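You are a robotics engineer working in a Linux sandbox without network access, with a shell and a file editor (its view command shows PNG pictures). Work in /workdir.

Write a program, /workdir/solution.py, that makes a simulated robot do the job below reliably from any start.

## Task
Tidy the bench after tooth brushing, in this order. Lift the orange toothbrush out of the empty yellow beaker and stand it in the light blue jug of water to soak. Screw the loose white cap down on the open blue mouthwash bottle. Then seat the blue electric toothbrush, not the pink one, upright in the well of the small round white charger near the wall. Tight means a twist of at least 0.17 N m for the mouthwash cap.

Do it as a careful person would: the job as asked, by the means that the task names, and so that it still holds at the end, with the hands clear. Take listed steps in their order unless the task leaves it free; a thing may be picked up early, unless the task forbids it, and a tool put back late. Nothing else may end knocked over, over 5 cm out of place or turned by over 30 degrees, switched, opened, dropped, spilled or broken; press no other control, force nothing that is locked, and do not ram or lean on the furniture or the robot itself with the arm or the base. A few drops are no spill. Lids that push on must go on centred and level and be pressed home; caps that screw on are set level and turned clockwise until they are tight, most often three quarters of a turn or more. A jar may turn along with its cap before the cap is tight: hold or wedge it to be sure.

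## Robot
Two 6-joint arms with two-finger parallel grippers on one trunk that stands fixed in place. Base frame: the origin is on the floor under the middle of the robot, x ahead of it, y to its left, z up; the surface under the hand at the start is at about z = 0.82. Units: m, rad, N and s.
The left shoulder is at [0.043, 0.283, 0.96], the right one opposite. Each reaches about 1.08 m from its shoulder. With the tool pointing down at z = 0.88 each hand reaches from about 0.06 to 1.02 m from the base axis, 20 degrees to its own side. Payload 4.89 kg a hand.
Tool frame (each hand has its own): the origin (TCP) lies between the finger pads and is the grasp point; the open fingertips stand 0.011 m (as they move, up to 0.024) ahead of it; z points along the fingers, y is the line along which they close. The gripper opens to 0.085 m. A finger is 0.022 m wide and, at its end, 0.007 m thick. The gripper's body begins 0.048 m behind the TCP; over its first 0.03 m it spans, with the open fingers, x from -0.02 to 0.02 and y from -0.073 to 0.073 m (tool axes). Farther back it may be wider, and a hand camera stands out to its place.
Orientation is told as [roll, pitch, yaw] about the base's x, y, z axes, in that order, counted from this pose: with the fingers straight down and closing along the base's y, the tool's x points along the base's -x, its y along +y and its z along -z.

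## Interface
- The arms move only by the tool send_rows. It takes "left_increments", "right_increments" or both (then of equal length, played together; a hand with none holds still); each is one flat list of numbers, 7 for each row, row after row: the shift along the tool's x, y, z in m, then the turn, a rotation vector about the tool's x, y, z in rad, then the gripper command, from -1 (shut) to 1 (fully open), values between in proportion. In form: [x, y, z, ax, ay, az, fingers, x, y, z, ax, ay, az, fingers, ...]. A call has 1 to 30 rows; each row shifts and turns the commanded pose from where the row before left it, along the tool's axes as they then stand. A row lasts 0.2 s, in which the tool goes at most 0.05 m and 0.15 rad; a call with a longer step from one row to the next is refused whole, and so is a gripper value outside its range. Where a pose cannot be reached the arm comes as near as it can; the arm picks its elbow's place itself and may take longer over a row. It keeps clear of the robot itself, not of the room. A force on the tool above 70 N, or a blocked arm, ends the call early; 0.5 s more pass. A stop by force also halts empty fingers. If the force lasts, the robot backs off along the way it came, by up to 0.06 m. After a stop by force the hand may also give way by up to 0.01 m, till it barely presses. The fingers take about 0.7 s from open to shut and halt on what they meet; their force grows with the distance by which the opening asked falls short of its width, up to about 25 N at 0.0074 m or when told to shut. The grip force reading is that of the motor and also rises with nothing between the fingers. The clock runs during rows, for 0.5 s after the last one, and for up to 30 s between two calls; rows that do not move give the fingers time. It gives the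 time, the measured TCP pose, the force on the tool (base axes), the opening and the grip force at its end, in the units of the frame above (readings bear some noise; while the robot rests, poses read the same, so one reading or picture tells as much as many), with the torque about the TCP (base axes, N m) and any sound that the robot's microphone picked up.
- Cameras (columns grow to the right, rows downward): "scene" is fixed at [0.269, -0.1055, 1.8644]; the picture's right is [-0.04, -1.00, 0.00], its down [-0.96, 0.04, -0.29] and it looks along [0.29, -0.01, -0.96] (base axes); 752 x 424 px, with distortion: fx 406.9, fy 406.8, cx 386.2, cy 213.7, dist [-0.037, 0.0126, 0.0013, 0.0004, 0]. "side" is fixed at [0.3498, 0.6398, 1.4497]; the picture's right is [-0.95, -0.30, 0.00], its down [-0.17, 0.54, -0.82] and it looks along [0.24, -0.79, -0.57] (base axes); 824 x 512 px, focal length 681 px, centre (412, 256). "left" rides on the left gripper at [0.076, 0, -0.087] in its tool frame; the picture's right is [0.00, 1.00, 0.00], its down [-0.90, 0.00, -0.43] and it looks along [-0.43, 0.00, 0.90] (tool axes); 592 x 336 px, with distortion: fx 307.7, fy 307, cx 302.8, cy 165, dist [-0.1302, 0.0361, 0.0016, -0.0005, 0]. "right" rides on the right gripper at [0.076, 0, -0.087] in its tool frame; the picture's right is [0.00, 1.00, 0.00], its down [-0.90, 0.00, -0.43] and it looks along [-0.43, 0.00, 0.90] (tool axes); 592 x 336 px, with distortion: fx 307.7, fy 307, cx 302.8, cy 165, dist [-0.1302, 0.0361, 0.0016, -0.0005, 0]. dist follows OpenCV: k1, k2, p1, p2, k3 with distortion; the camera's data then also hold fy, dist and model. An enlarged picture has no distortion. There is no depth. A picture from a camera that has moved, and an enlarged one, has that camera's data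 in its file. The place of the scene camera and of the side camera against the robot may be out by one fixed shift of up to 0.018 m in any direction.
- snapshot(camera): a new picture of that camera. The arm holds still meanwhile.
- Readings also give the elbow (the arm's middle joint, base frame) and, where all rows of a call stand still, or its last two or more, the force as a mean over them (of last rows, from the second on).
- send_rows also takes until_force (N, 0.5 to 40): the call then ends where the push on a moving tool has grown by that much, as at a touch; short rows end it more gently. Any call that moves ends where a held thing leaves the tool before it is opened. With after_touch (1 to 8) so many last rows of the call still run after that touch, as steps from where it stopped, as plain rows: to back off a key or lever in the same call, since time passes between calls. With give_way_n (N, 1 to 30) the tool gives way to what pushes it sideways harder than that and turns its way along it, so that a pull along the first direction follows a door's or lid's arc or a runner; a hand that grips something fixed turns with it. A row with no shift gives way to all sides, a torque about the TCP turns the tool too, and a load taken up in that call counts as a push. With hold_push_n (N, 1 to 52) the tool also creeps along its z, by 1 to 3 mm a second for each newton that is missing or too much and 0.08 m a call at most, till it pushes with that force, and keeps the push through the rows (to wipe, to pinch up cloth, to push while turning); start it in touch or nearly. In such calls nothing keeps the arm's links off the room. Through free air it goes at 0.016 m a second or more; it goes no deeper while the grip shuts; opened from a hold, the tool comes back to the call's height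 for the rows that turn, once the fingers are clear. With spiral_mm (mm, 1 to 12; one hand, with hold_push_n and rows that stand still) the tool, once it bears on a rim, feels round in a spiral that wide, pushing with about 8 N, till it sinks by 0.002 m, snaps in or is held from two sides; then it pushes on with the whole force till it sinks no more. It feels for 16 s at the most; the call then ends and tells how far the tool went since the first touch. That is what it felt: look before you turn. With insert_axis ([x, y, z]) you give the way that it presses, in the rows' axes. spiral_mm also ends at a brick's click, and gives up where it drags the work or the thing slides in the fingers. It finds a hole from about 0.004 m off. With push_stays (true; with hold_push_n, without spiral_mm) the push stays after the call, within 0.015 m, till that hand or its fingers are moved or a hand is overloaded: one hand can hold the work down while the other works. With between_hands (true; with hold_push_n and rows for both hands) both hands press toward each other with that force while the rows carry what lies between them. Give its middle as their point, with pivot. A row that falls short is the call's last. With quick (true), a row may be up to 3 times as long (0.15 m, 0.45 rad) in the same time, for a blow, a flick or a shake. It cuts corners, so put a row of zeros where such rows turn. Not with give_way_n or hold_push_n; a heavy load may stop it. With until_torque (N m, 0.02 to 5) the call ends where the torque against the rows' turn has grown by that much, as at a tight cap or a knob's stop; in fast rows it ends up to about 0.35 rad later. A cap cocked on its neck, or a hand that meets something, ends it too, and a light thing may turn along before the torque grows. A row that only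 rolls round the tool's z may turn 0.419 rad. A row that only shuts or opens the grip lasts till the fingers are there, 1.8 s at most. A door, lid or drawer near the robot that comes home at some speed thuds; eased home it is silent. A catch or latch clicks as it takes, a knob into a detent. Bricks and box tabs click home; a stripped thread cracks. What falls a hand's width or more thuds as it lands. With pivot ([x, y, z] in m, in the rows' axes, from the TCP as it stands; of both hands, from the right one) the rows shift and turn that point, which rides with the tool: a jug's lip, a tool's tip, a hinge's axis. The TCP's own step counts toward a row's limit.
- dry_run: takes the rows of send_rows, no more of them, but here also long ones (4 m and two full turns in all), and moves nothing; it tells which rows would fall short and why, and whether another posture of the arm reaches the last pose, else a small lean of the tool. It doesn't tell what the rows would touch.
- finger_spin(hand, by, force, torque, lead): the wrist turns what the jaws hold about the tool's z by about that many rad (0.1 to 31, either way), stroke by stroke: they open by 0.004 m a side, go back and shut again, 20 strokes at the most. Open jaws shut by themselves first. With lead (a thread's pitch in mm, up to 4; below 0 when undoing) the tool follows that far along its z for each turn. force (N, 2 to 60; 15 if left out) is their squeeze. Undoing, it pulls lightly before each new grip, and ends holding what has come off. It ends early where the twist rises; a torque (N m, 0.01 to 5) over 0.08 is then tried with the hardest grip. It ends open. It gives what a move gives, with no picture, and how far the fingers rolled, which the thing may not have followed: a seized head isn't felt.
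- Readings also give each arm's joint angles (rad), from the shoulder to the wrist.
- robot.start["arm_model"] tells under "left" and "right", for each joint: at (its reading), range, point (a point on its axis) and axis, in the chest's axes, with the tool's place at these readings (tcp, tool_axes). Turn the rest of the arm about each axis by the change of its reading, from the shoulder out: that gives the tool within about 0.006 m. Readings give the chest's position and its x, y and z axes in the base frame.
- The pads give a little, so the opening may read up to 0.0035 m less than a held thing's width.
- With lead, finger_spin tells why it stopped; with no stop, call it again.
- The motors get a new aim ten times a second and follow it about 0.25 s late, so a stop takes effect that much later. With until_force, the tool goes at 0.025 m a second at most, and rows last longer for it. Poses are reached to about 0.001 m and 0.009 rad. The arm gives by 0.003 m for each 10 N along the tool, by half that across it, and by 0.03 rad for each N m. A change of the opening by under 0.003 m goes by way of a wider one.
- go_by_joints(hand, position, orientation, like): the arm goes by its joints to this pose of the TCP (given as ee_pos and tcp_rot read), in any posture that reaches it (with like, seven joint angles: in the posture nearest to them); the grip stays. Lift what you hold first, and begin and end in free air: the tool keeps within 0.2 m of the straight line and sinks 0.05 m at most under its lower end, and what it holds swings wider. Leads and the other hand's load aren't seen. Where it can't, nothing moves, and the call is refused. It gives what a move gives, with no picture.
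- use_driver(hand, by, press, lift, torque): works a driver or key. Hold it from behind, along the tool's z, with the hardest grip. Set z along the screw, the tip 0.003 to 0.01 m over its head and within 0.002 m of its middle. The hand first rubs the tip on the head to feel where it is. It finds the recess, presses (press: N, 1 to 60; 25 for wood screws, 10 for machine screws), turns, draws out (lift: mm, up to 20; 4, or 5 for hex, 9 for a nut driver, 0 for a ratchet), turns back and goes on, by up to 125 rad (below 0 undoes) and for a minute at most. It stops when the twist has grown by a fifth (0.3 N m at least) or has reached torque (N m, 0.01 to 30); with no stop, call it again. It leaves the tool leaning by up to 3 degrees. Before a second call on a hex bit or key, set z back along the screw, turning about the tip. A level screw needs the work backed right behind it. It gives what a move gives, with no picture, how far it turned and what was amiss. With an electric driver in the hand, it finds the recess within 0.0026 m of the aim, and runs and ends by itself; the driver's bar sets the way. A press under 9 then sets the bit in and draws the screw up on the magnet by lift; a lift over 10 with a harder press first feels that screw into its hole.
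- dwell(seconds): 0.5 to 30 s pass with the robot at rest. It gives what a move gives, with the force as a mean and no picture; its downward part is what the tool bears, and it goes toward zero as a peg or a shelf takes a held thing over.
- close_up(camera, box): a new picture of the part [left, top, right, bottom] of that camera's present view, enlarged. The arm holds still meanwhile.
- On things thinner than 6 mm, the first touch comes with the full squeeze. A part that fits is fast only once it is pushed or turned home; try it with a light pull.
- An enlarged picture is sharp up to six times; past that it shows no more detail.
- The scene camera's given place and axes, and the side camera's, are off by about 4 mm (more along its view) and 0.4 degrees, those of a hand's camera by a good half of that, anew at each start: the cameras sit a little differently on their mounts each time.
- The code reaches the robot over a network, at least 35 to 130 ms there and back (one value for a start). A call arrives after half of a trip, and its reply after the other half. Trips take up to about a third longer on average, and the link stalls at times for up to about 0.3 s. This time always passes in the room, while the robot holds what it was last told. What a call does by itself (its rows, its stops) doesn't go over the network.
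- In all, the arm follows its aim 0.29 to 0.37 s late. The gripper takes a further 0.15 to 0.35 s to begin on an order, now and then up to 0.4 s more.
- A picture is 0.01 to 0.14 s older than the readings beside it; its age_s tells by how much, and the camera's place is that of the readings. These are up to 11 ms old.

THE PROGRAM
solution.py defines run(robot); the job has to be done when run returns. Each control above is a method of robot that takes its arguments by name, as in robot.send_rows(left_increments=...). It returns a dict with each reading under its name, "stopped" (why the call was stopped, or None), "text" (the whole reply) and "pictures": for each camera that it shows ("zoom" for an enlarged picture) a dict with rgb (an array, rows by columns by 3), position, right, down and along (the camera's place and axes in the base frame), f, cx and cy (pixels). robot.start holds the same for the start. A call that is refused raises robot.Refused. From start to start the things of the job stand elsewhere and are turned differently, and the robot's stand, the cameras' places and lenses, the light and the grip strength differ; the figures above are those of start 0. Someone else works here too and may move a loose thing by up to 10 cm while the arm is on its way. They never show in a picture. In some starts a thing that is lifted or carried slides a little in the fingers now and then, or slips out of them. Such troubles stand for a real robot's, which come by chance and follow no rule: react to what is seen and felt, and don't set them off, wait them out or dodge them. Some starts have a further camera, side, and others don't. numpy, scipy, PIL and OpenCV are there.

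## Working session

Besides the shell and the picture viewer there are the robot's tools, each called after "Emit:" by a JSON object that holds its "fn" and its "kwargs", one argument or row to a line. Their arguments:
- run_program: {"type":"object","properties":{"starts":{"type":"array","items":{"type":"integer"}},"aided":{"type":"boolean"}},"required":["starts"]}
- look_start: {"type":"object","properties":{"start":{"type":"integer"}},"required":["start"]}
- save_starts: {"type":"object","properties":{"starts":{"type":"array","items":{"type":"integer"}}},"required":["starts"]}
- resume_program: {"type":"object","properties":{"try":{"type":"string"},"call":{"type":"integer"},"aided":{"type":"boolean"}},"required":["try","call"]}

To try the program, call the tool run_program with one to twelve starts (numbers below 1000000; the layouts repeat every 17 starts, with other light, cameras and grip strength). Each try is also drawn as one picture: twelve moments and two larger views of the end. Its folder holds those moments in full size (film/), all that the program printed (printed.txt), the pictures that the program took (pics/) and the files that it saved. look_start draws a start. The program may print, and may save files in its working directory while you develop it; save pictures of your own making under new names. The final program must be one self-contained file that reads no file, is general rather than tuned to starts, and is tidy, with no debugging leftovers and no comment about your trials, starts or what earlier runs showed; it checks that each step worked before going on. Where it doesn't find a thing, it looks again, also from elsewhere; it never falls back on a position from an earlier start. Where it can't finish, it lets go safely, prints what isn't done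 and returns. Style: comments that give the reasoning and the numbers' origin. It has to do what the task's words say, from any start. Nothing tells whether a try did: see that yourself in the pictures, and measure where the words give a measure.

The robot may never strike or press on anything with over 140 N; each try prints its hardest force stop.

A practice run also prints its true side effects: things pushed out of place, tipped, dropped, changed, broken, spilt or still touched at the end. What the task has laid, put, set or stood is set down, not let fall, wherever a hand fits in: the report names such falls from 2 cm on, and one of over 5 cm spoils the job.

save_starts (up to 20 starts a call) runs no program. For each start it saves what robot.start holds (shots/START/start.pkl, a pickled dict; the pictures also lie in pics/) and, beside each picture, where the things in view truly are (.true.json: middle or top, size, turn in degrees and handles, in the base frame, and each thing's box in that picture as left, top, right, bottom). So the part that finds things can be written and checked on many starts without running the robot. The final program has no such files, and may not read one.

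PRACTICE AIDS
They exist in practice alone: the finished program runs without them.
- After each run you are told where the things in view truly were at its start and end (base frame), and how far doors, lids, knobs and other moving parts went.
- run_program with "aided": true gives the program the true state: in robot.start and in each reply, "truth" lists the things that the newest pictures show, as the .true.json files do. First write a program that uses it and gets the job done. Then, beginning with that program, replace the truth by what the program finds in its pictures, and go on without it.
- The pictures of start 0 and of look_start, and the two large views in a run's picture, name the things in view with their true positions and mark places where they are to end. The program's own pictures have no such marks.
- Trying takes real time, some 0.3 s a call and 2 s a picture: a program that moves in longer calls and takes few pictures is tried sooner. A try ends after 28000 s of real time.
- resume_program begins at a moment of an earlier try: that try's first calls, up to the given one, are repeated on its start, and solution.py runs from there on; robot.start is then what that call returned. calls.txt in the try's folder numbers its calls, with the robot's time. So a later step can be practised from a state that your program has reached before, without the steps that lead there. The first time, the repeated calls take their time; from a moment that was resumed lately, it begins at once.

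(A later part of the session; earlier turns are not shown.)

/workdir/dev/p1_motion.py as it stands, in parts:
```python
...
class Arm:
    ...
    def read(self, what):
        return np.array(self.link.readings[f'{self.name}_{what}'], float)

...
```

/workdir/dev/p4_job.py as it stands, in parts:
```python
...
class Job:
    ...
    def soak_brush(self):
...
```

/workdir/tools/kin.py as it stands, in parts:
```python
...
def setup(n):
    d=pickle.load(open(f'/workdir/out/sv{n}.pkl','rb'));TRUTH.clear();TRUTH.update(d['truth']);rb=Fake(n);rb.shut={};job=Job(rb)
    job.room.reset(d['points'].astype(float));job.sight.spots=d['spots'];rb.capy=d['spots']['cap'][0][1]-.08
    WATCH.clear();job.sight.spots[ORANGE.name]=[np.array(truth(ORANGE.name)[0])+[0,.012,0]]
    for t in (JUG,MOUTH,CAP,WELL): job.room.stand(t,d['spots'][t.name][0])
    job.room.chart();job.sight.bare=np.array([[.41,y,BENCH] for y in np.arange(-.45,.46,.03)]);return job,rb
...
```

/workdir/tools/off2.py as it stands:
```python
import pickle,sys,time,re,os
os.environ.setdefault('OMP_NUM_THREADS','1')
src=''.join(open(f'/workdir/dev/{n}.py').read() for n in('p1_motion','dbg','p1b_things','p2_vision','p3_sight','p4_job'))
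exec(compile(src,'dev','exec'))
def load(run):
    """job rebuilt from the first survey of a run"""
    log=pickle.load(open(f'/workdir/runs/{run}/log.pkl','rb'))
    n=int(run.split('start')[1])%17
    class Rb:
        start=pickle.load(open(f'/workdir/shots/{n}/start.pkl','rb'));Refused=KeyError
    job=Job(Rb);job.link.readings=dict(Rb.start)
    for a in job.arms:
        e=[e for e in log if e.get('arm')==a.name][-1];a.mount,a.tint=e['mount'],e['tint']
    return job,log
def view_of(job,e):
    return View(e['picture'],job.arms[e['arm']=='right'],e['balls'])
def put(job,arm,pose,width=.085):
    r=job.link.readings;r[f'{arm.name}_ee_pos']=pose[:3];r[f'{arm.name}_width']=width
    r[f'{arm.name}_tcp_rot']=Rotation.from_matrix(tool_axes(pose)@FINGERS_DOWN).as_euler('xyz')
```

```bash
cd /workdir; cat > /tmp/e4.py <<'EOF'
__name__='x'
exec(open('/workdir/tools/kin.py').read())
for n in (1,4,0,7):
    job,rb=setup(n);osm=job.sight.other_sees_moved;c=[0]
    def f(arm,disc):
        r=osm(arm,disc);c[0]+=1
        return True if c[0]==1 else r
    job.sight.other_sees_moved=f;o=io.StringIO()
    try:
        with contextlib.redirect_stdout(o): job.soak_brush()
        r='ok'
    except Trouble as e: r=e
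    print(n,r,o.getvalue().count('gaps None'))
    if n==4: print('\n'.join([l[:100] for l in o.getvalue().splitlines() if 'travel' in l][8:24]))
EOF
python3 /tmp/e4.py
```

```text
1 ok 1
4 ok 3
   right travel to [ 0.418 -0.434  1.202] [54. 39.] gaps [0.04, 0.03, 0.021] t 33.2
   left travel to [ 0.411 -0.345  1.073] [-90.  30.] gaps [0.04, 0.04, 0.04, 0.032] t 41.0
   left travel to [0.35 0.6  1.2 ] [0. 0.] gaps [0.032, 0.04, 0.04, 0.04] t 49.4
   right travel to [ 0.5  -0.05  0.98] [ 90. -45.] gaps [0.021, 0.03, 0.04] t 57.8
   left travel to [ 0.45  -0.298  1.17 ] [-105.   18.] gaps None t 65.6
   left travel to [ 0.534 -0.23   1.174] [-120.   30.] gaps None t 65.6
   left travel to [ 0.316 -0.089  1.152] [-75.  42.] gaps [0.04, 0.04, 0.036] t 65.6
   left travel to [ 0.45  -0.298  1.17 ] [-105.   18.] gaps [0.036, 0.04, 0.038, 0.023] t 72.1
   left travel to [0.35 0.6  1.2 ] [0. 0.] gaps None t 81.1
   left travel to [ 0.58  -0.194  1.25 ] [-90.  31.] gaps [0.023] t 81.1
   left travel to [0.35 0.6  1.2 ] [0. 0.] gaps [0.04, 0.04, 0.04] t 83.2
   right travel to [ 0.418 -0.434  1.202] [54. 39.] gaps [0.04, 0.03, 0.021] t 90.8
   left travel to [ 0.411 -0.345  1.073] [-90.  30.] gaps [0.04, 0.04, 0.04, 0.032] t 98.6
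   left travel to [ 0.336 -0.293  1.243] [-60.  42.] gaps [0.032, 0.04] t 107.0
   left travel to [0.35 0.6  1.2 ] [0. 0.] gaps [0.04, 0.04] t 109.8
   right travel to [ 0.415 -0.435  1.29 ] [ 60. -22.] gaps [0.013, 0.04, 0.04] t 129.1
0 ok 0
7 ok 0
```

```bash
cd /workdir && wc -l dev/p*.py && cat /tmp/ed.py && cat tools/build.py
```

```text
   605 dev/p1_motion.py
    57 dev/p1b_things.py
   446 dev/p2_vision.py
   306 dev/p3_sight.py
   580 dev/p4_job.py
  1994 total
def sub(f,a,b):
    f='/workdir/dev/'+f+'.py';s=open(f).read();assert s.count(a)==1,(f,a,s.count(a));open(f,'w').write(s.replace(a,b))
"""build.py [final]: concatenate the parts into solution.py"""
import sys,re
s=''.join(open(f'/workdir/dev/{n}.py').read() for n in('p1_motion','dbg','p1b_things','p2_vision','p3_sight','p4_job'))
if 'final' in sys.argv: s=re.sub(r'^ *#DBG\n.*?^ *#END\n','',s,flags=re.S|re.M)
open('/workdir/solution.py','w').write(s);compile(s,'solution.py','exec');print(s.count('\n'),'lines')
```

```bash
cd /workdir && cat dev/p4_job.py | head -420
```

```text
# ---------------------------------------------------------------------------
# The job
# ---------------------------------------------------------------------------
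HOVER = 0.07            # a brush waits this far over a rim, so that its foot and the rim can be seen
JUG_DEPTH, WELL_DEPTH = 0.146, 0.026
BOTTLE_RADIUS = 0.022
CAP_WIDTHS = 0.025, 0.033
FLAT, SIDE = BENCH + 0.009, BENCH + CAP.radius           # the cap's middle as it stands or lies
TIP = deg(45)           # the hand tips the cap by pitching from this far one way to this far the other
OVER_CAP = 0.011        # the TCP over the cap's top: the pads then cover 13 of its 18 mm
# Side holds on the bottle as (height, pitch): camera underneath, or on top. Both
# keep the hand just off the bench and its pads below the bottle's shoulder.
HOLDS = ((BENCH + 0.053, deg(58)), (BENCH + 0.05, deg(-70)))
OPEN = 0.012            # the gap of an open place; with the fingertips at the bench none is much wider
STROKE = 5              # steps of HEADINGS, 75 degrees: more would swing the hand into the other
PROOF = 0.2             # N m; the job asks for 0.17, and the wrists read to about 0.03
TIGHT = 0.23            # the twist at which a stroke ends, since it eases a little at rest


def side_holds(spot):
    """Each side hold from each heading. The bottle's axis lies 0.01 m ahead of the TCP, where the pads are."""
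    return np.array([make_pose([*spot[:2], height] - 0.01 * np.sign(pitch) * heading(yaw), yaw, pitch)
                     for height, pitch in HOLDS for yaw in HEADINGS])


def top_grips(spot, top=CAP.height, yaws=HEADINGS):
    """The grip from above, at each yaw, on a cap whose top is at that height."""
    return np.array([make_pose([*spot[:2], top + OVER_CAP], yaw, 0) for yaw in yaws])


def swing(spot, height, yaw, first, last):
    """The hand pitches about the cap's middle. That lies just beyond the fingertips, so that they clear the bench."""
    return np.array([backed(make_pose([*spot[:2], height], yaw, pitch), fingertip(0) + 0.001)
                     for pitch in np.linspace(first, last, 10)])


def bottle_balls(spot):
    return beads([*spot[:2], BENCH + 0.01], [*spot[:2], MOUTH.height - 0.015], BOTTLE_RADIUS)


def grip_angles(rod, line):
    """Of a thin brush that lies on the bench, slanting pads would catch only a corner."""
    return rod.angles if line.at(rod.grip)[2] > BENCH + 0.01 else (85, 75)


def brush_grips(line, along, angle, ahead):
    """Grips `along` from a brush's foot, the fingers at `angle` degrees to it and the brush `ahead` of the TCP."""
    # The fingers close square to the brush, with the camera on the side of its foot.
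    dip = np.arcsin(-line.axis[2])
    pitch = deg(angle - 90) + dip
    yaws = deg(np.arange(-180, 180, 7.5)) if dip > deg(85) else [wrap(bearing(line.axis) + np.pi)]
    poses = np.array([backed(make_pose(line.at(along), yaw, pitch), ahead) for yaw in yaws])
    # On the bench, the pads' lowest corner must stay 2 mm above it.
    corner = poses[0, 2] - fingertip(0) * np.cos(pitch) - 0.011 * abs(np.sin(pitch))
    return raised(poses, max(0, BENCH + 0.002 - corner))


def placings(held, foot, lean, yaws):
    """Poses that bring a brush's foot to `foot`, leaning so far away from the hand; `held` is in the tool frame."""
    poses = np.array([make_pose(foot, yaw, np.arctan2(held.axis[0], held.axis[2]) - lean) for yaw in yaws])
    return shifted(poses, -tool_axes(poses) @ held.foot)


class Job:
    def __init__(self, robot):
        self.link, self.room = Link(robot), Room()
        self.arms = left, right = Arm('left', self.link, self.room), Arm('right', self.link, self.room)
        left.other, right.other = right, left
        self.sight = Sight(self.link, self.room, self.arms)
        self.openings = {}      # for each hand that holds something, the opening that it came with
        self.put_back = {}      # and how it would put the thing back
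        self.capped = False
        self.well = None        # where the well was last seen; a brush in it hides it

    # ----- gripping -----
    def take(self, arm, name, widths, load, put_back):
        """Shut the fingers, and check by their opening that they hold the thing."""
        self.openings[arm], self.put_back[arm] = arm.asked, functools.partial(put_back, arm, arm.pose)
        width = arm.set_fingers(0)
        if not widths[0] < width < widths[1]:
            self.release(arm)
            raise Trouble(f'the fingers shut to {width:.3f} m, so they missed the {name}')
        arm.bear(load)
        self.room.posts.pop(name, None)
        #DBG
        WATCH[arm] = [name, None]
        #END

    def release(self, arm):
        """Open, and draw back along the fingers."""
        #DBG
        WATCH.pop(arm, None)
        #END
        arm.set_fingers(self.openings.pop(arm))
        arm.load = None
        arm.move(backed(arm.pose, 0.06), step=0.015)

    @staticmethod
    def set_down(arm, pose):
        """Lower what the hand holds till it bears: where it was taken or, with no way there, right here."""
        # A brush that has slid down to its head hangs 0.1 m lower, unless it already stands on something.
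        hang = 0.1 if arm.width < arm.gauge - 0.005 else 0
        if arm.miss(pose) < 0.002 or hang and arm.feel_down(0.008, 2):
            return
        if hang:
            arm.rise()
            arm.bear(arm.carried(raised(arm.pose, -hang)[None])[0])
        arm.try_travel(raised(pose, hang + 0.06), narrow=0)
        arm.feel_down(arm.pose[2] - BENCH, 2)

    def recover(self):
        """Put back what the hands still hold, the last taken first, and lift them clear."""
        for arm in [*reversed(self.openings)]:
            if arm.width < 0.003:                       # it has slipped out
                arm.load = None
                del self.openings[arm]
            else:
                with reporting('Could not put it back'):
                    self.put_back[arm]()
                with reporting('Could not draw back'):
                    self.release(arm)
        for arm in self.arms:
            with reporting('Could not rise'):
                arm.rise()

    def open_place(self, arm, name, gaps_at):
        """The nearest bare place where the hand has room, and the gap there for each of the HEADINGS."""
        for spot in sorted(self.sight.bare, key=lambda spot: apart(spot, arm.pose)):
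            gaps = gaps_at(spot)
            if gaps.max() > OPEN:
                return spot, gaps
        raise Trouble(f'there is no open place to lay the {name} down')

    # ----- the two brushes -----
    def stances(self, arm, rod, disc, held, floor):
        """Poses that stand the brush on `floor`, and the gap at each; `held` is in the tool frame.

        The hand goes down there slowly and by touch, so it needs no allowance for the map's error.
        """
        poses = placings(held, floor, deg(rod.lean), deg(np.arange(-180, 180, 3)))
        hovering = raised(poses, disc.height + HOVER - floor[2])
        gaps = np.minimum(arm.entry_gaps(poses, rod.opening, (disc.name, rod.name, 'arm', 'load')),
                          arm.gaps(hovering, rod.opening, (rod.name, 'arm', 'load')))
        return poses, gaps + NARROW

    def plan_grip(self, arm, rod, disc, line, floor):
        """The clearest grip on the brush from which it can also be stood on `floor`, or None."""
        best = 0, None
        # The brush best crosses the pads' middle, 0.008 m ahead of the TCP; nearer the tips needs less room.
        depths = (0.008, 1), (0.013, 0.55)
        for (rank, angle), (ahead, merit) in itertools.product(enumerate(grip_angles(rod, line)), depths):
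            poses = brush_grips(line, rod.grip, angle, ahead)
            gaps = arm.entry_gaps(poses, rod.opening, (rod.name,))
            grip = poses[np.argmax(gaps)]
            standing = self.stances(arm, rod, disc, line.seen_from(grip), floor)[1]
            gap = min(gaps.max(), standing.max(), ENOUGH)
            #DBG
            print('    grip', ahead, np.degrees(grip[3:]).round(), gaps.max().round(3), 'stand', standing.max().round(3))
            #END
            if gap > NARROW and gap * merit * 0.8 ** rank > best[0]:
                best = gap * merit * 0.8 ** rank, grip
        return best[1]

    def pick_brush(self, arm, rod, line, grip):
        """Grip the brush and lift it clear; returns where it is in the tool frame."""
        arm.asked = rod.opening
        arm.travel(backed(grip, 0.06))
        if not self.sight.rod_stays(arm, rod, line):
            raise Trouble(f'the {rod.name} has been moved')
        arm.close_in(grip)
        if grip[2] < BENCH + 0.03:                      # on the bench, each millimetre of pad counts
            arm.feel_down(0.005, 1.5)
        self.take(arm, rod.name, (rod.radius / 2, 2 * rod.radius + 0.004), line.balls(rod), self.set_down)
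        held = line.seen_from(arm.pose)
        arm.move(raised(grip, 0.06), step=0.012)
        return held

    def lay_out(self, arm, rod, line):
        """Take a brush wherever the hand gets at it, best near its middle, and lay it where it can be gripped well."""
        def layings(spot):
            return placings(Line(held.at(along), held.axis), spot + rod.radius * UP, np.pi / 2, HEADINGS)

        def gaps_at(spot):
            poses = layings(spot)
            later = np.vstack([brush_grips(laid, rod.grip, grip_angles(rod, laid)[0], 0.008)
                               for laid in map(held.placed, poses)])
            return np.minimum(arm.entry_gaps(poses, rod.opening), arm.entry_gaps(later, rod.opening, ('load',)))
        choices = [(along, grip) for along in np.arange(0.04, rod.grip + 0.01, 0.015) for angle in range(60, 121, 15)
                   for grip in brush_grips(line, along, angle, 0.013)]
        gaps = arm.entry_gaps(np.array([grip for _, grip in choices]), rod.opening, (rod.name,))
        if gaps.max() < NARROW:
            raise Trouble(f'there is no room to grip the {rod.name}')
        tolls = [0.1 * abs(along - rod.balance) + 0.01 * abs(grip[4]) for along, grip in choices]
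        along, grip = choices[np.argmax(np.where(gaps >= NARROW, gaps.clip(max=ENOUGH) - tolls, -np.inf))]
        held = self.pick_brush(arm, rod, line, grip)
        spot, gaps = self.open_place(arm, rod.name, gaps_at)
        arm.travel_to_best(raised(layings(spot), 0.05), np.where(gaps > OPEN, gaps, -np.inf))
        arm.feel_down(0.06, 2)
        line = held.placed(arm.pose)
        self.release(arm)
        self.sight.note_rod(rod, line)

    def stand_brush(self, arm, rod, line, disc, depth):
        """Take a brush and stand it `depth` below the rim of the jug or the charger; returns where it is left."""
        floor = self.sight.known(disc) - depth * UP
        grip = self.plan_grip(arm, rod, disc, line, floor)
        if grip is None and -line.axis[2] < np.cos(deg(20)):       # it has fallen into a narrow place
            self.lay_out(arm, rod, line)
            line = self.sight.rod(arm, rod)
            grip = self.plan_grip(arm, rod, disc, line, floor)
        if grip is None:
            raise Trouble(f'there is no room to take the {rod.name} to the {disc.name}')
        held = self.pick_brush(arm, rod, line, grip)
        waiting, measured = arm.pose, False
        for _ in range(8):
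            poses, gaps = self.stances(arm, rod, disc, held, floor)
            # The other hand sees the brush best if the fingers close along the line toward that arm.
            facing = np.abs(tool_axes(poses)[:, :, 1] @ unit(arm.other.linkage.points[0] - floor))
            scores = gaps.clip(max=0.025) * (1 + 0.5 * facing - 0.1 * np.abs(wrap(poses[:, 3] - arm.pose[3])))
            scores[gaps <= 0] = -np.inf
            above, best = raised(poses, depth + HOVER), np.argmax(scores)
            # After a large correction the brush is measured once more before it goes down.
            if not (measured and gaps[best] > 0 and arm.miss(above[best]) < disc.radius / 2):
                arm.travel_to_best(above, scores)
            elif self.lower_brush(arm, poses[best], depth):
                left_at = held.placed(arm.pose)
                self.room.posts[rod.name] = [(*floor[:2], disc.radius + 0.02 * bool(rod.lean), floor[2] + rod.length)]
                self.release(arm)
                return left_at
            # If things hide the rim from every side, the touch has to tell whether it is still there.
            measured = not self.sight.other_sees_moved(arm, disc)
            if measured:
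                held = self.sight.rod_at_hand(arm, rod, held.placed(arm.pose)).seen_from(arm.pose)
                arm.bear(held.placed(arm.pose).balls(rod))
                as_found = placings(held, line.foot, np.arccos(-line.axis[2]), waiting[3:4])[0]
                self.put_back[arm] = functools.partial(self.set_down, arm, as_found)
            else:
                arm.other.park()
                arm.travel(waiting)
                floor = self.sight.disc(arm.other, disc) - depth * UP
            arm.other.park()
        raise Trouble(f'the {rod.name} would not go into the {disc.name}')

    def lower_brush(self, arm, stance, depth):
        """Lower the brush till it stands; if it lands on anything but the floor, lift it again."""
        arm.settle(raised(stance, depth + HOVER - 0.02))
        stopped = arm.follow([raised(stance, min(depth + 0.01, 0.03))], step=0.005, until_force=3)
        stopped = stopped or arm.feel_down(arm.pose[2] - stance[2] + 0.018, 2.5)
        #DBG
        print('  short by', arm.pose[2] - stance[2], arm.read('ft_force'), arm.width)
        #END
        # The well's floor lies 0.026 m under its rim and 0.014 m over the bench; the limits are half way to each.
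        if stopped and -0.007 < arm.pose[2] - stance[2] < 0.013:
            return True
        arm.move(raised(arm.pose, stance[2] + depth + HOVER - arm.pose[2]), step=0.012)
        return False

    def soak_brush(self):
        arm = self.sight.nearest_arm(JUG)
        arm.other.park()
        self.sight.disc(arm, JUG)
        if not self.sight.rim_shows(arm, JUG, ORANGE):
            self.stand_brush(arm, ORANGE, self.sight.rod(arm, ORANGE), JUG, JUG_DEPTH)
            if not self.sight.rim_shows(arm, JUG, ORANGE):
                raise Trouble('the orange toothbrush does not show in the jug')

    def dock_brush(self):
        def off_well(line):
            return np.inf if self.well is None else np.linalg.norm(np.cross(self.well - line.foot, line.axis))

        def seated(line):
            #DBG
            print('  seated', round(off_well(line) * 1000, 1), np.degrees(np.arccos(min(1, -line.axis[2]))).round(1), truth(ELECTRIC.name))
            #END
            # The well leaves the handle 3 mm of play, and the charger is loose: it can
            # shift a little, and it leans by several degrees if it stands on its cord.
            return off_well(line) < 0.008 and -line.axis[2] > np.cos(deg(10))
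        arm = self.sight.nearest_arm(ELECTRIC)
        arm.other.park()
        line = self.sight.rod(arm, ELECTRIC)
        if seated(line):
            return
        if off_well(line) < WELL.radius:                # it sticks in the well
            self.sight.note(WELL, self.well)
        else:
            self.well = self.sight.disc(arm, WELL)
        line = self.stand_brush(arm, ELECTRIC, line, WELL, WELL_DEPTH)
        self.well = self.sight.known(WELL)
        if not seated(self.sight.rod_at_hand(arm, ELECTRIC, line)):
            raise Trouble('the electric toothbrush does not stand upright in the well')

    # ----- the cap -----
    def stroke_gaps(self, turner, spot, skip=(), **options):
        """For each heading, the least gap in a stroke on the cap that begins there."""
        poses = top_grips(spot, SHUT_CAP.height)
        gaps = np.minimum(*(turner.gaps(raised(poses, by), 0.04, ('bottle', 'cap', *skip), **options) for by in (0, 0.06)))
        # A stroke must not cross the wrist's stop, where the last joint's angle jumps.
        roll = turner.linkage.solve(poses)[0][:, 5]
        return np.where(np.abs(roll - np.roll(roll, STROKE)) < np.pi,
                        np.min([np.roll(gaps, k) for k in range(STROKE + 1)], 0), -1)

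    def plan_hold(self, mouth, cap):
        """Which hand holds the bottle, and where it brings it so that the other can pick and turn the cap.

        The plan with the widest least gap wins, a carry of 0.1 m costing as much as 5 mm
        of gap; most often none is needed. Returns the holder, its pose before and after
        the carry, and the yaw at which the strokes begin. A cap that is on the neck is given as None.
        """
        grips, best = side_holds(mouth), (NARROW - 0.015, None)
        entries = {arm: arm.entry_gaps(grips, 0.07, ('bottle', 'arm')).clip(max=ENOUGH) for arm in self.arms}
        swings = np.abs(wrap(grips[:, None, 3] - grips[:, 3])) + 9 * (grips[:, None, 4] != grips[:, 4])
        shifts = np.array(list(itertools.product(np.arange(-10, 11) * 0.025, np.arange(-10, 11) * 0.025, [0])))
        for shift in sorted(shifts, key=np.linalg.norm):
            spot, toll = mouth + shift, 0.05 * np.linalg.norm(shift)
            # The bench reaches at least as far forward as the bottle and the bare places.
            if ENOUGH - toll <= best[0] or spot[0] < self.sight.bare[:, 0].min(initial=mouth[0]):
                continue
            path = self.room.gap(np.array([bottle_balls(p) for p in np.linspace(mouth, spot, 20)]), ('bottle', 'bench'))
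            if path.min() < min(0.012, path[0] - 0.001):
                continue
            ends = side_holds(spot)
            for holder in self.arms:
                alone = min(entries[holder].max(), self.stroke_gaps(holder.other, spot, ('arm',)).max())
                if alone < max(NARROW, best[0] + toll):
                    continue
                bounds = np.minimum.outer(entries[holder], holder.gaps(ends, 2 * BOTTLE_RADIUS, ('bottle', 'arm')))
                bounds = np.where(swings < deg(80), bounds.clip(max=alone), -1)
                # The holder's wrist is least in the way on the side away from the other arm.
                facing = tool_axes(ends)[:, :, 2] @ unit(holder.other.linkage.points[0] - spot)
                tolls = toll + 0.003 * swings + 0.004 * (0.3 - facing).clip(0)
                for i, j in zip(*np.unravel_index(np.argsort(tolls - bounds, None)[:12], bounds.shape)):
                    if bounds[i, j] < max(NARROW, best[0] + tolls[i, j] + 0.0005):
                        break
                    way = holder.linkage.unwound(np.array([grips[i], ends[j]]))
                    others = holder.body_at(tuple(ends[j]), 2 * BOTTLE_RADIUS)
                    strokes = self.stroke_gaps(holder.other, spot, other=others)
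                    others = np.vstack([others, bottle_balls(spot) + [0, 0, 0, 0.006]])
                    picks = strokes if cap is None else holder.other.entry_gaps(top_grips(cap), 0.045, ('bottle', 'cap'),
                                                                                other=others)
                    gap = min(bounds[i, j], strokes.max(), picks.max(),
                              holder.gaps(dense(way, 0.02, 0.15), 2 * BOTTLE_RADIUS, ('bottle', 'arm')).min())
                    if gap > NARROW and gap - tolls[i, j] > best[0]:
                        best = gap - tolls[i, j], (holder, way, HEADINGS[np.argmax(strokes)])
                        #DBG
                        print('    plan', holder.name, shift[:2], np.degrees(way[:, 3:]).ravel().round(), 'bound %.3f strokes %.3f picks %.3f gap %.3f' % (bounds[i, j], strokes.max(), picks.max(), gap))
                        #END
        if best[1] is None:
            raise Trouble('there is no room to hold the bottle and turn its cap')
        return best[1]

    def carry_bottle(self, holder, goal):
        """Along the bench, 4 mm above it: an open bottle must have nowhere to fall."""
        if holder.miss(goal) > 0.01:
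            holder.other.park()
            holder.move(raised(holder.pose, 0.004), raised(goal, 0.004), step=0.01, swing=0.07)
            holder.feel_down(0.008, 2)
            # Let go for a moment, so that it stands flat on the bench whatever it did in the fingers.
            holder.set_fingers(0.055)
            holder.settle(goal)
            holder.set_fingers(0)

    @staticmethod
    def over_cap(arm, grips, tolls=0):
        """Go to 0.06 m above the clearest of the grips, and return that one."""
        arm.asked = 0.045
        gaps = arm.entry_gaps(grips, arm.asked, ('cap',))
        return grips[arm.travel_to_best(raised(grips, 0.06), np.where(gaps > 0.002, gaps.clip(max=0.03) - tolls, -np.inf))]

    def take_cap(self, arm, grip):
        arm.close_in(grip)
        self.take(arm, 'cap', CAP_WIDTHS, np.array([[*grip[:2], grip[2] - OVER_CAP - 0.006, CAP.radius]]), self.set_down)

    def lift_cap(self, arm, grip):
        self.take_cap(arm, grip)
        arm.move(raised(grip, 0.03), step=0.012)

    def tip_cap(self, arm, yaws, middles):
        """Take a fallen cap to an open place and tip it by a quarter turn for each height of its middle."""
        def gaps_at(spot):
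            poses = np.vstack([swing(spot, FLAT, yaw, -TIP, TIP) for yaw in HEADINGS])
            return arm.gaps(poses, 0.045, ('load',)).reshape(len(HEADINGS), -1).min(1)
        self.lift_cap(arm, self.over_cap(arm, top_grips(self.sight.known(CAP), yaws=yaws)))
        place, gaps = self.open_place(arm, 'cap', gaps_at)
        scores = np.where(gaps > NARROW, gaps - 0.001 * np.abs(wrap(HEADINGS - arm.pose[3])), -np.inf)
        yaw = HEADINGS[arm.travel_to_best(raised(top_grips(place), 0.03), scores)]
        arm.settle(raised(top_grips(place, yaws=[yaw])[0], 0.01))
        arm.feel_down(0.015, 2)
        self.put_back[arm] = functools.partial(arm.feel_down, 0.02, 2)
        for middle in middles:
            # On its side it can only roll toward a finger, and the next grip centres it again.
            arm.set_fingers(0.04)
            back = swing(place, middle, yaw, arm.pose[4], -TIP)
            arm.move(*back)
            arm.settle(back[-1])
            if not CAP_WIDTHS[0] < arm.set_fingers(0) < CAP_WIDTHS[1]:
                raise Trouble('the fingers missed the cap')
            over = swing(place, BENCH + 0.023, yaw, -TIP, TIP)
            arm.move(*over)
            arm.settle(over[-1])
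            arm.feel_down(0.018, 2)
            #DBG
            print('  tipped', arm.width, truth('cap'), arm.to_tool(truth('cap')[0]) if truth('cap') else 0, arm.to_base([0, 0, .025]), np.degrees(yaw))
            #END
        self.release(arm)
        self.sight.note(CAP, np.array([*place[:2], CAP.height]))

    def right_cap(self):
        """A cap that has slipped out of the fingers can lie any way up; tip it onto its open end."""
        arm = self.sight.nearest_arm(CAP)
        arm.other.park()
        if self.sight.known(CAP)[2] == ON_SIDE:
            yaw = self.sight.cap_axis(arm)
            self.tip_cap(arm, [yaw, wrap(yaw + np.pi)], (SIDE,))
        if self.sight.cap_is_hollow(arm):
            self.tip_cap(arm, HEADINGS, (FLAT, SIDE))
        return self.sight.disc(arm, CAP)

    def pick_cap(self, turner, first):
```

```bash
cd /workdir && sed -n 420,600p dev/p4_job.py
```

```text
    def pick_cap(self, turner, first):
        tolls = 0.002 * np.abs(wrap(HEADINGS - first))
        for _ in range(4):
            grip = self.over_cap(turner, top_grips(self.sight.disc(turner, CAP)), tolls)
            if self.sight.disc_moved(turner, CAP, []) is False:
                return self.lift_cap(turner, grip)
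            # Glare on the bench can drown the white cap's edge; it does so from one heading only.
            tolls = tolls + 0.02 * (np.abs(wrap(HEADINGS - grip[3])) < deg(40))
        raise Trouble('the cap is not where it was seen')

    #DBG
    def probe(self, arm, tag):
        self.sight.picture(arm, arm.to_base([0, 0, OVER_CAP]), 0.03); t = truth('cap')
        print('  cap', tag, t, t and arm.to_tool(t[0]), arm.width, truth('bottle'))
    #END

    def set_cap(self, turner, start):
        """Set the cap over the neck; `start` is the hand's pose on a cap that is screwed down."""
        on_rim = raised(start, PERCHED_CAP.height - SHUT_CAP.height)
        turner.travel(raised(on_rim, 0.03))
        turner.move(raised(on_rim, 0.012))
        turner.settle(raised(on_rim, 0.012))
        #DBG
        self.probe(turner, 'over')
        #END
        turner.feel_down(0.03, 2.5)
        # The cap has under 1 mm of play on the neck, so it often lands on the rim, 11 mm above the thread.
        touch = turner.pose[2]
        if touch > on_rim[2] - 0.007:
            turner.send([np.zeros(6)] * 3, hold_push_n=8, spiral_mm=4)
        #DBG
        self.probe(turner, 'set'); print('  touch', touch - on_rim[2], 'sank', touch - turner.pose[2], turner.pose - start)
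        #END
        if turner.pose[2] > max(touch, on_rim[2]) - 0.007 or turner.width < CAP_WIDTHS[0]:
            turner.move(raised(turner.pose, 0.03), step=0.012)
            raise Trouble('the cap would not go over the neck')

    def tighten(self, turner, start):
        """Turn the cap clockwise, stroke by stroke, till it bears the twist that makes it tight."""
        put_back, self.put_back[turner] = self.put_back[turner], lambda: None    # now it is best left on the neck
        start = make_pose([*turner.pose[:2], start[2]], *start[3:])
        for _ in range(12):                             # 2.5 turns; the thread has about one
            stopped = turner.send([[0, 0, 0, 0, 0, deg(7.5)]] * 2 * STROKE, hold_push_n=5, until_torque=TIGHT)['stopped']
            if stopped:
                self.link.call('dwell', seconds=0.5)
            #DBG
            print('  stroke', np.degrees(wrap(start[3] - turner.pose[3])).round(), turner.pose[:3] - start[:3], turner.read('ft_force'), turner.read('torque')[2], turner.other.read('torque')[2])
            #END
            # What one wrist gives, the other takes.
            if stopped and abs(turner.read('torque')[2] - turner.other.read('torque')[2]) / 2 > PROOF:
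                break
            # The hand creeps down as it pushes; each stroke begins no lower than on a shut cap.
            regrip = raised(start, max(turner.pose[2] - start[2], 0))
            turner.set_fingers(0.04)
            turner.move(regrip)
            turner.settle(regrip)
            if not CAP_WIDTHS[0] < turner.set_fingers(0) < CAP_WIDTHS[1]:
                raise Trouble('the cap is no longer on the neck')
        else:
            stopped = None
        # A cap that has only jammed on the neck comes off at a light pull; one in its thread does not.
        z = turner.pose[2]
        fast = turner.follow([raised(turner.pose, 0.008)], step=0.001, until_force=5)
        #DBG
        print('  pull', turner.pose[2] - z, turner.read('ft_force'), turner.read('torque')[2], truth('cap'))
        #END
        if not fast:
            self.put_back[turner] = put_back
            turner.move(raised(turner.pose, 0.03), step=0.012)
            raise Trouble('the cap did not take the thread')
        if not stopped:
            raise Trouble('the cap does not get tight')

    def cap_bottle(self):
        if self.capped:
            return
        top, looker = self.sight.top, self.sight.nearest_arm(MOUTH)
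        cap = self.right_cap() if top is MOUTH else None
        looker.other.park()
        mouth = self.sight.disc(looker, top)
        #DBG
        t0 = time.process_time()
        #END
        holder, (home, work), first = self.plan_hold(mouth, cap)
        turner = holder.other
        #DBG
        print('  hold', holder.name, home[:3], np.degrees(home[3:]), work[:3], np.degrees(work[3:]), 'first', np.degrees(first), 'time', round(time.process_time() - t0, 1))
        #END
        turner.park()
        holder.asked = 0.07
        holder.travel(backed(home, 0.06))
        if self.sight.other_sees_moved(holder, top) is not False:
            raise Trouble('the bottle has been moved')
        turner.park()
        holder.close_in(home)
        self.take(holder, 'bottle', (0.039, 0.047), bottle_balls(mouth), self.carry_bottle)
        neck = holder.to_tool(mouth)
        self.carry_bottle(holder, work)
        self.sight.note(top, holder.to_base(neck))
        seen = self.sight.disc(turner, top)
        start = top_grips(seen, SHUT_CAP.height, [first])[0]
        if top is MOUTH:
            self.pick_cap(turner, first)
            self.set_cap(turner, start)
        else:
            self.take_cap(turner, self.over_cap(turner, top_grips(seen, seen[2], [first])))
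        self.tighten(turner, start)
        self.capped = True
        self.release(turner)
        self.carry_bottle(holder, home)
        self.sight.note(top, holder.to_base(neck))
        self.release(holder)


@contextlib.contextmanager
def reporting(what):
    """Print a trouble instead of passing it on."""
    try:
        yield
    except Trouble as trouble:
        print(f'{what}: {trouble}.')


def run(robot):
    #DBG
    import sys; stdout, sys.stdout = sys.stdout, open('dbg.txt', 'w', buffering=1)
    try:
        run_(robot)
    finally:
        dump(); sys.stdout = stdout
        print(''.join(l[:110].rstrip() + '\n' for l in open('dbg.txt') if l[0] != ' ' or l.startswith('  SLID')))


def run_(robot):
    #END
    job, surveyed, undone = Job(robot), False, []
    for step, aim in ((job.soak_brush, 'standing the orange toothbrush in the jug'),
                      (job.cap_bottle, 'screwing the cap down on the mouthwash bottle'),
                      (job.dock_brush, 'seating the electric toothbrush in its charger')):
        for _ in range(4):
            with reporting(f'Trouble in {aim}'):
                if not surveyed:
                    job.sight.survey()
                surveyed = False
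                step()
                surveyed = True
                #DBG
                print('DONE', step.__name__, job.link.readings['t'], round(time.process_time()))
                #END
                break
            # Something may have been moved or dropped, so the next attempt begins with a new survey.
            #DBG
            for a in job.arms: job.sight.picture(a)
            #END
            job.recover()
        else:
            undone.append(aim)
    for arm in job.arms:
        with reporting('Could not park'):
            arm.park()
    print('Not done: ' + '; '.join(undone) + '.' if undone else 'The bench is tidy.')
```

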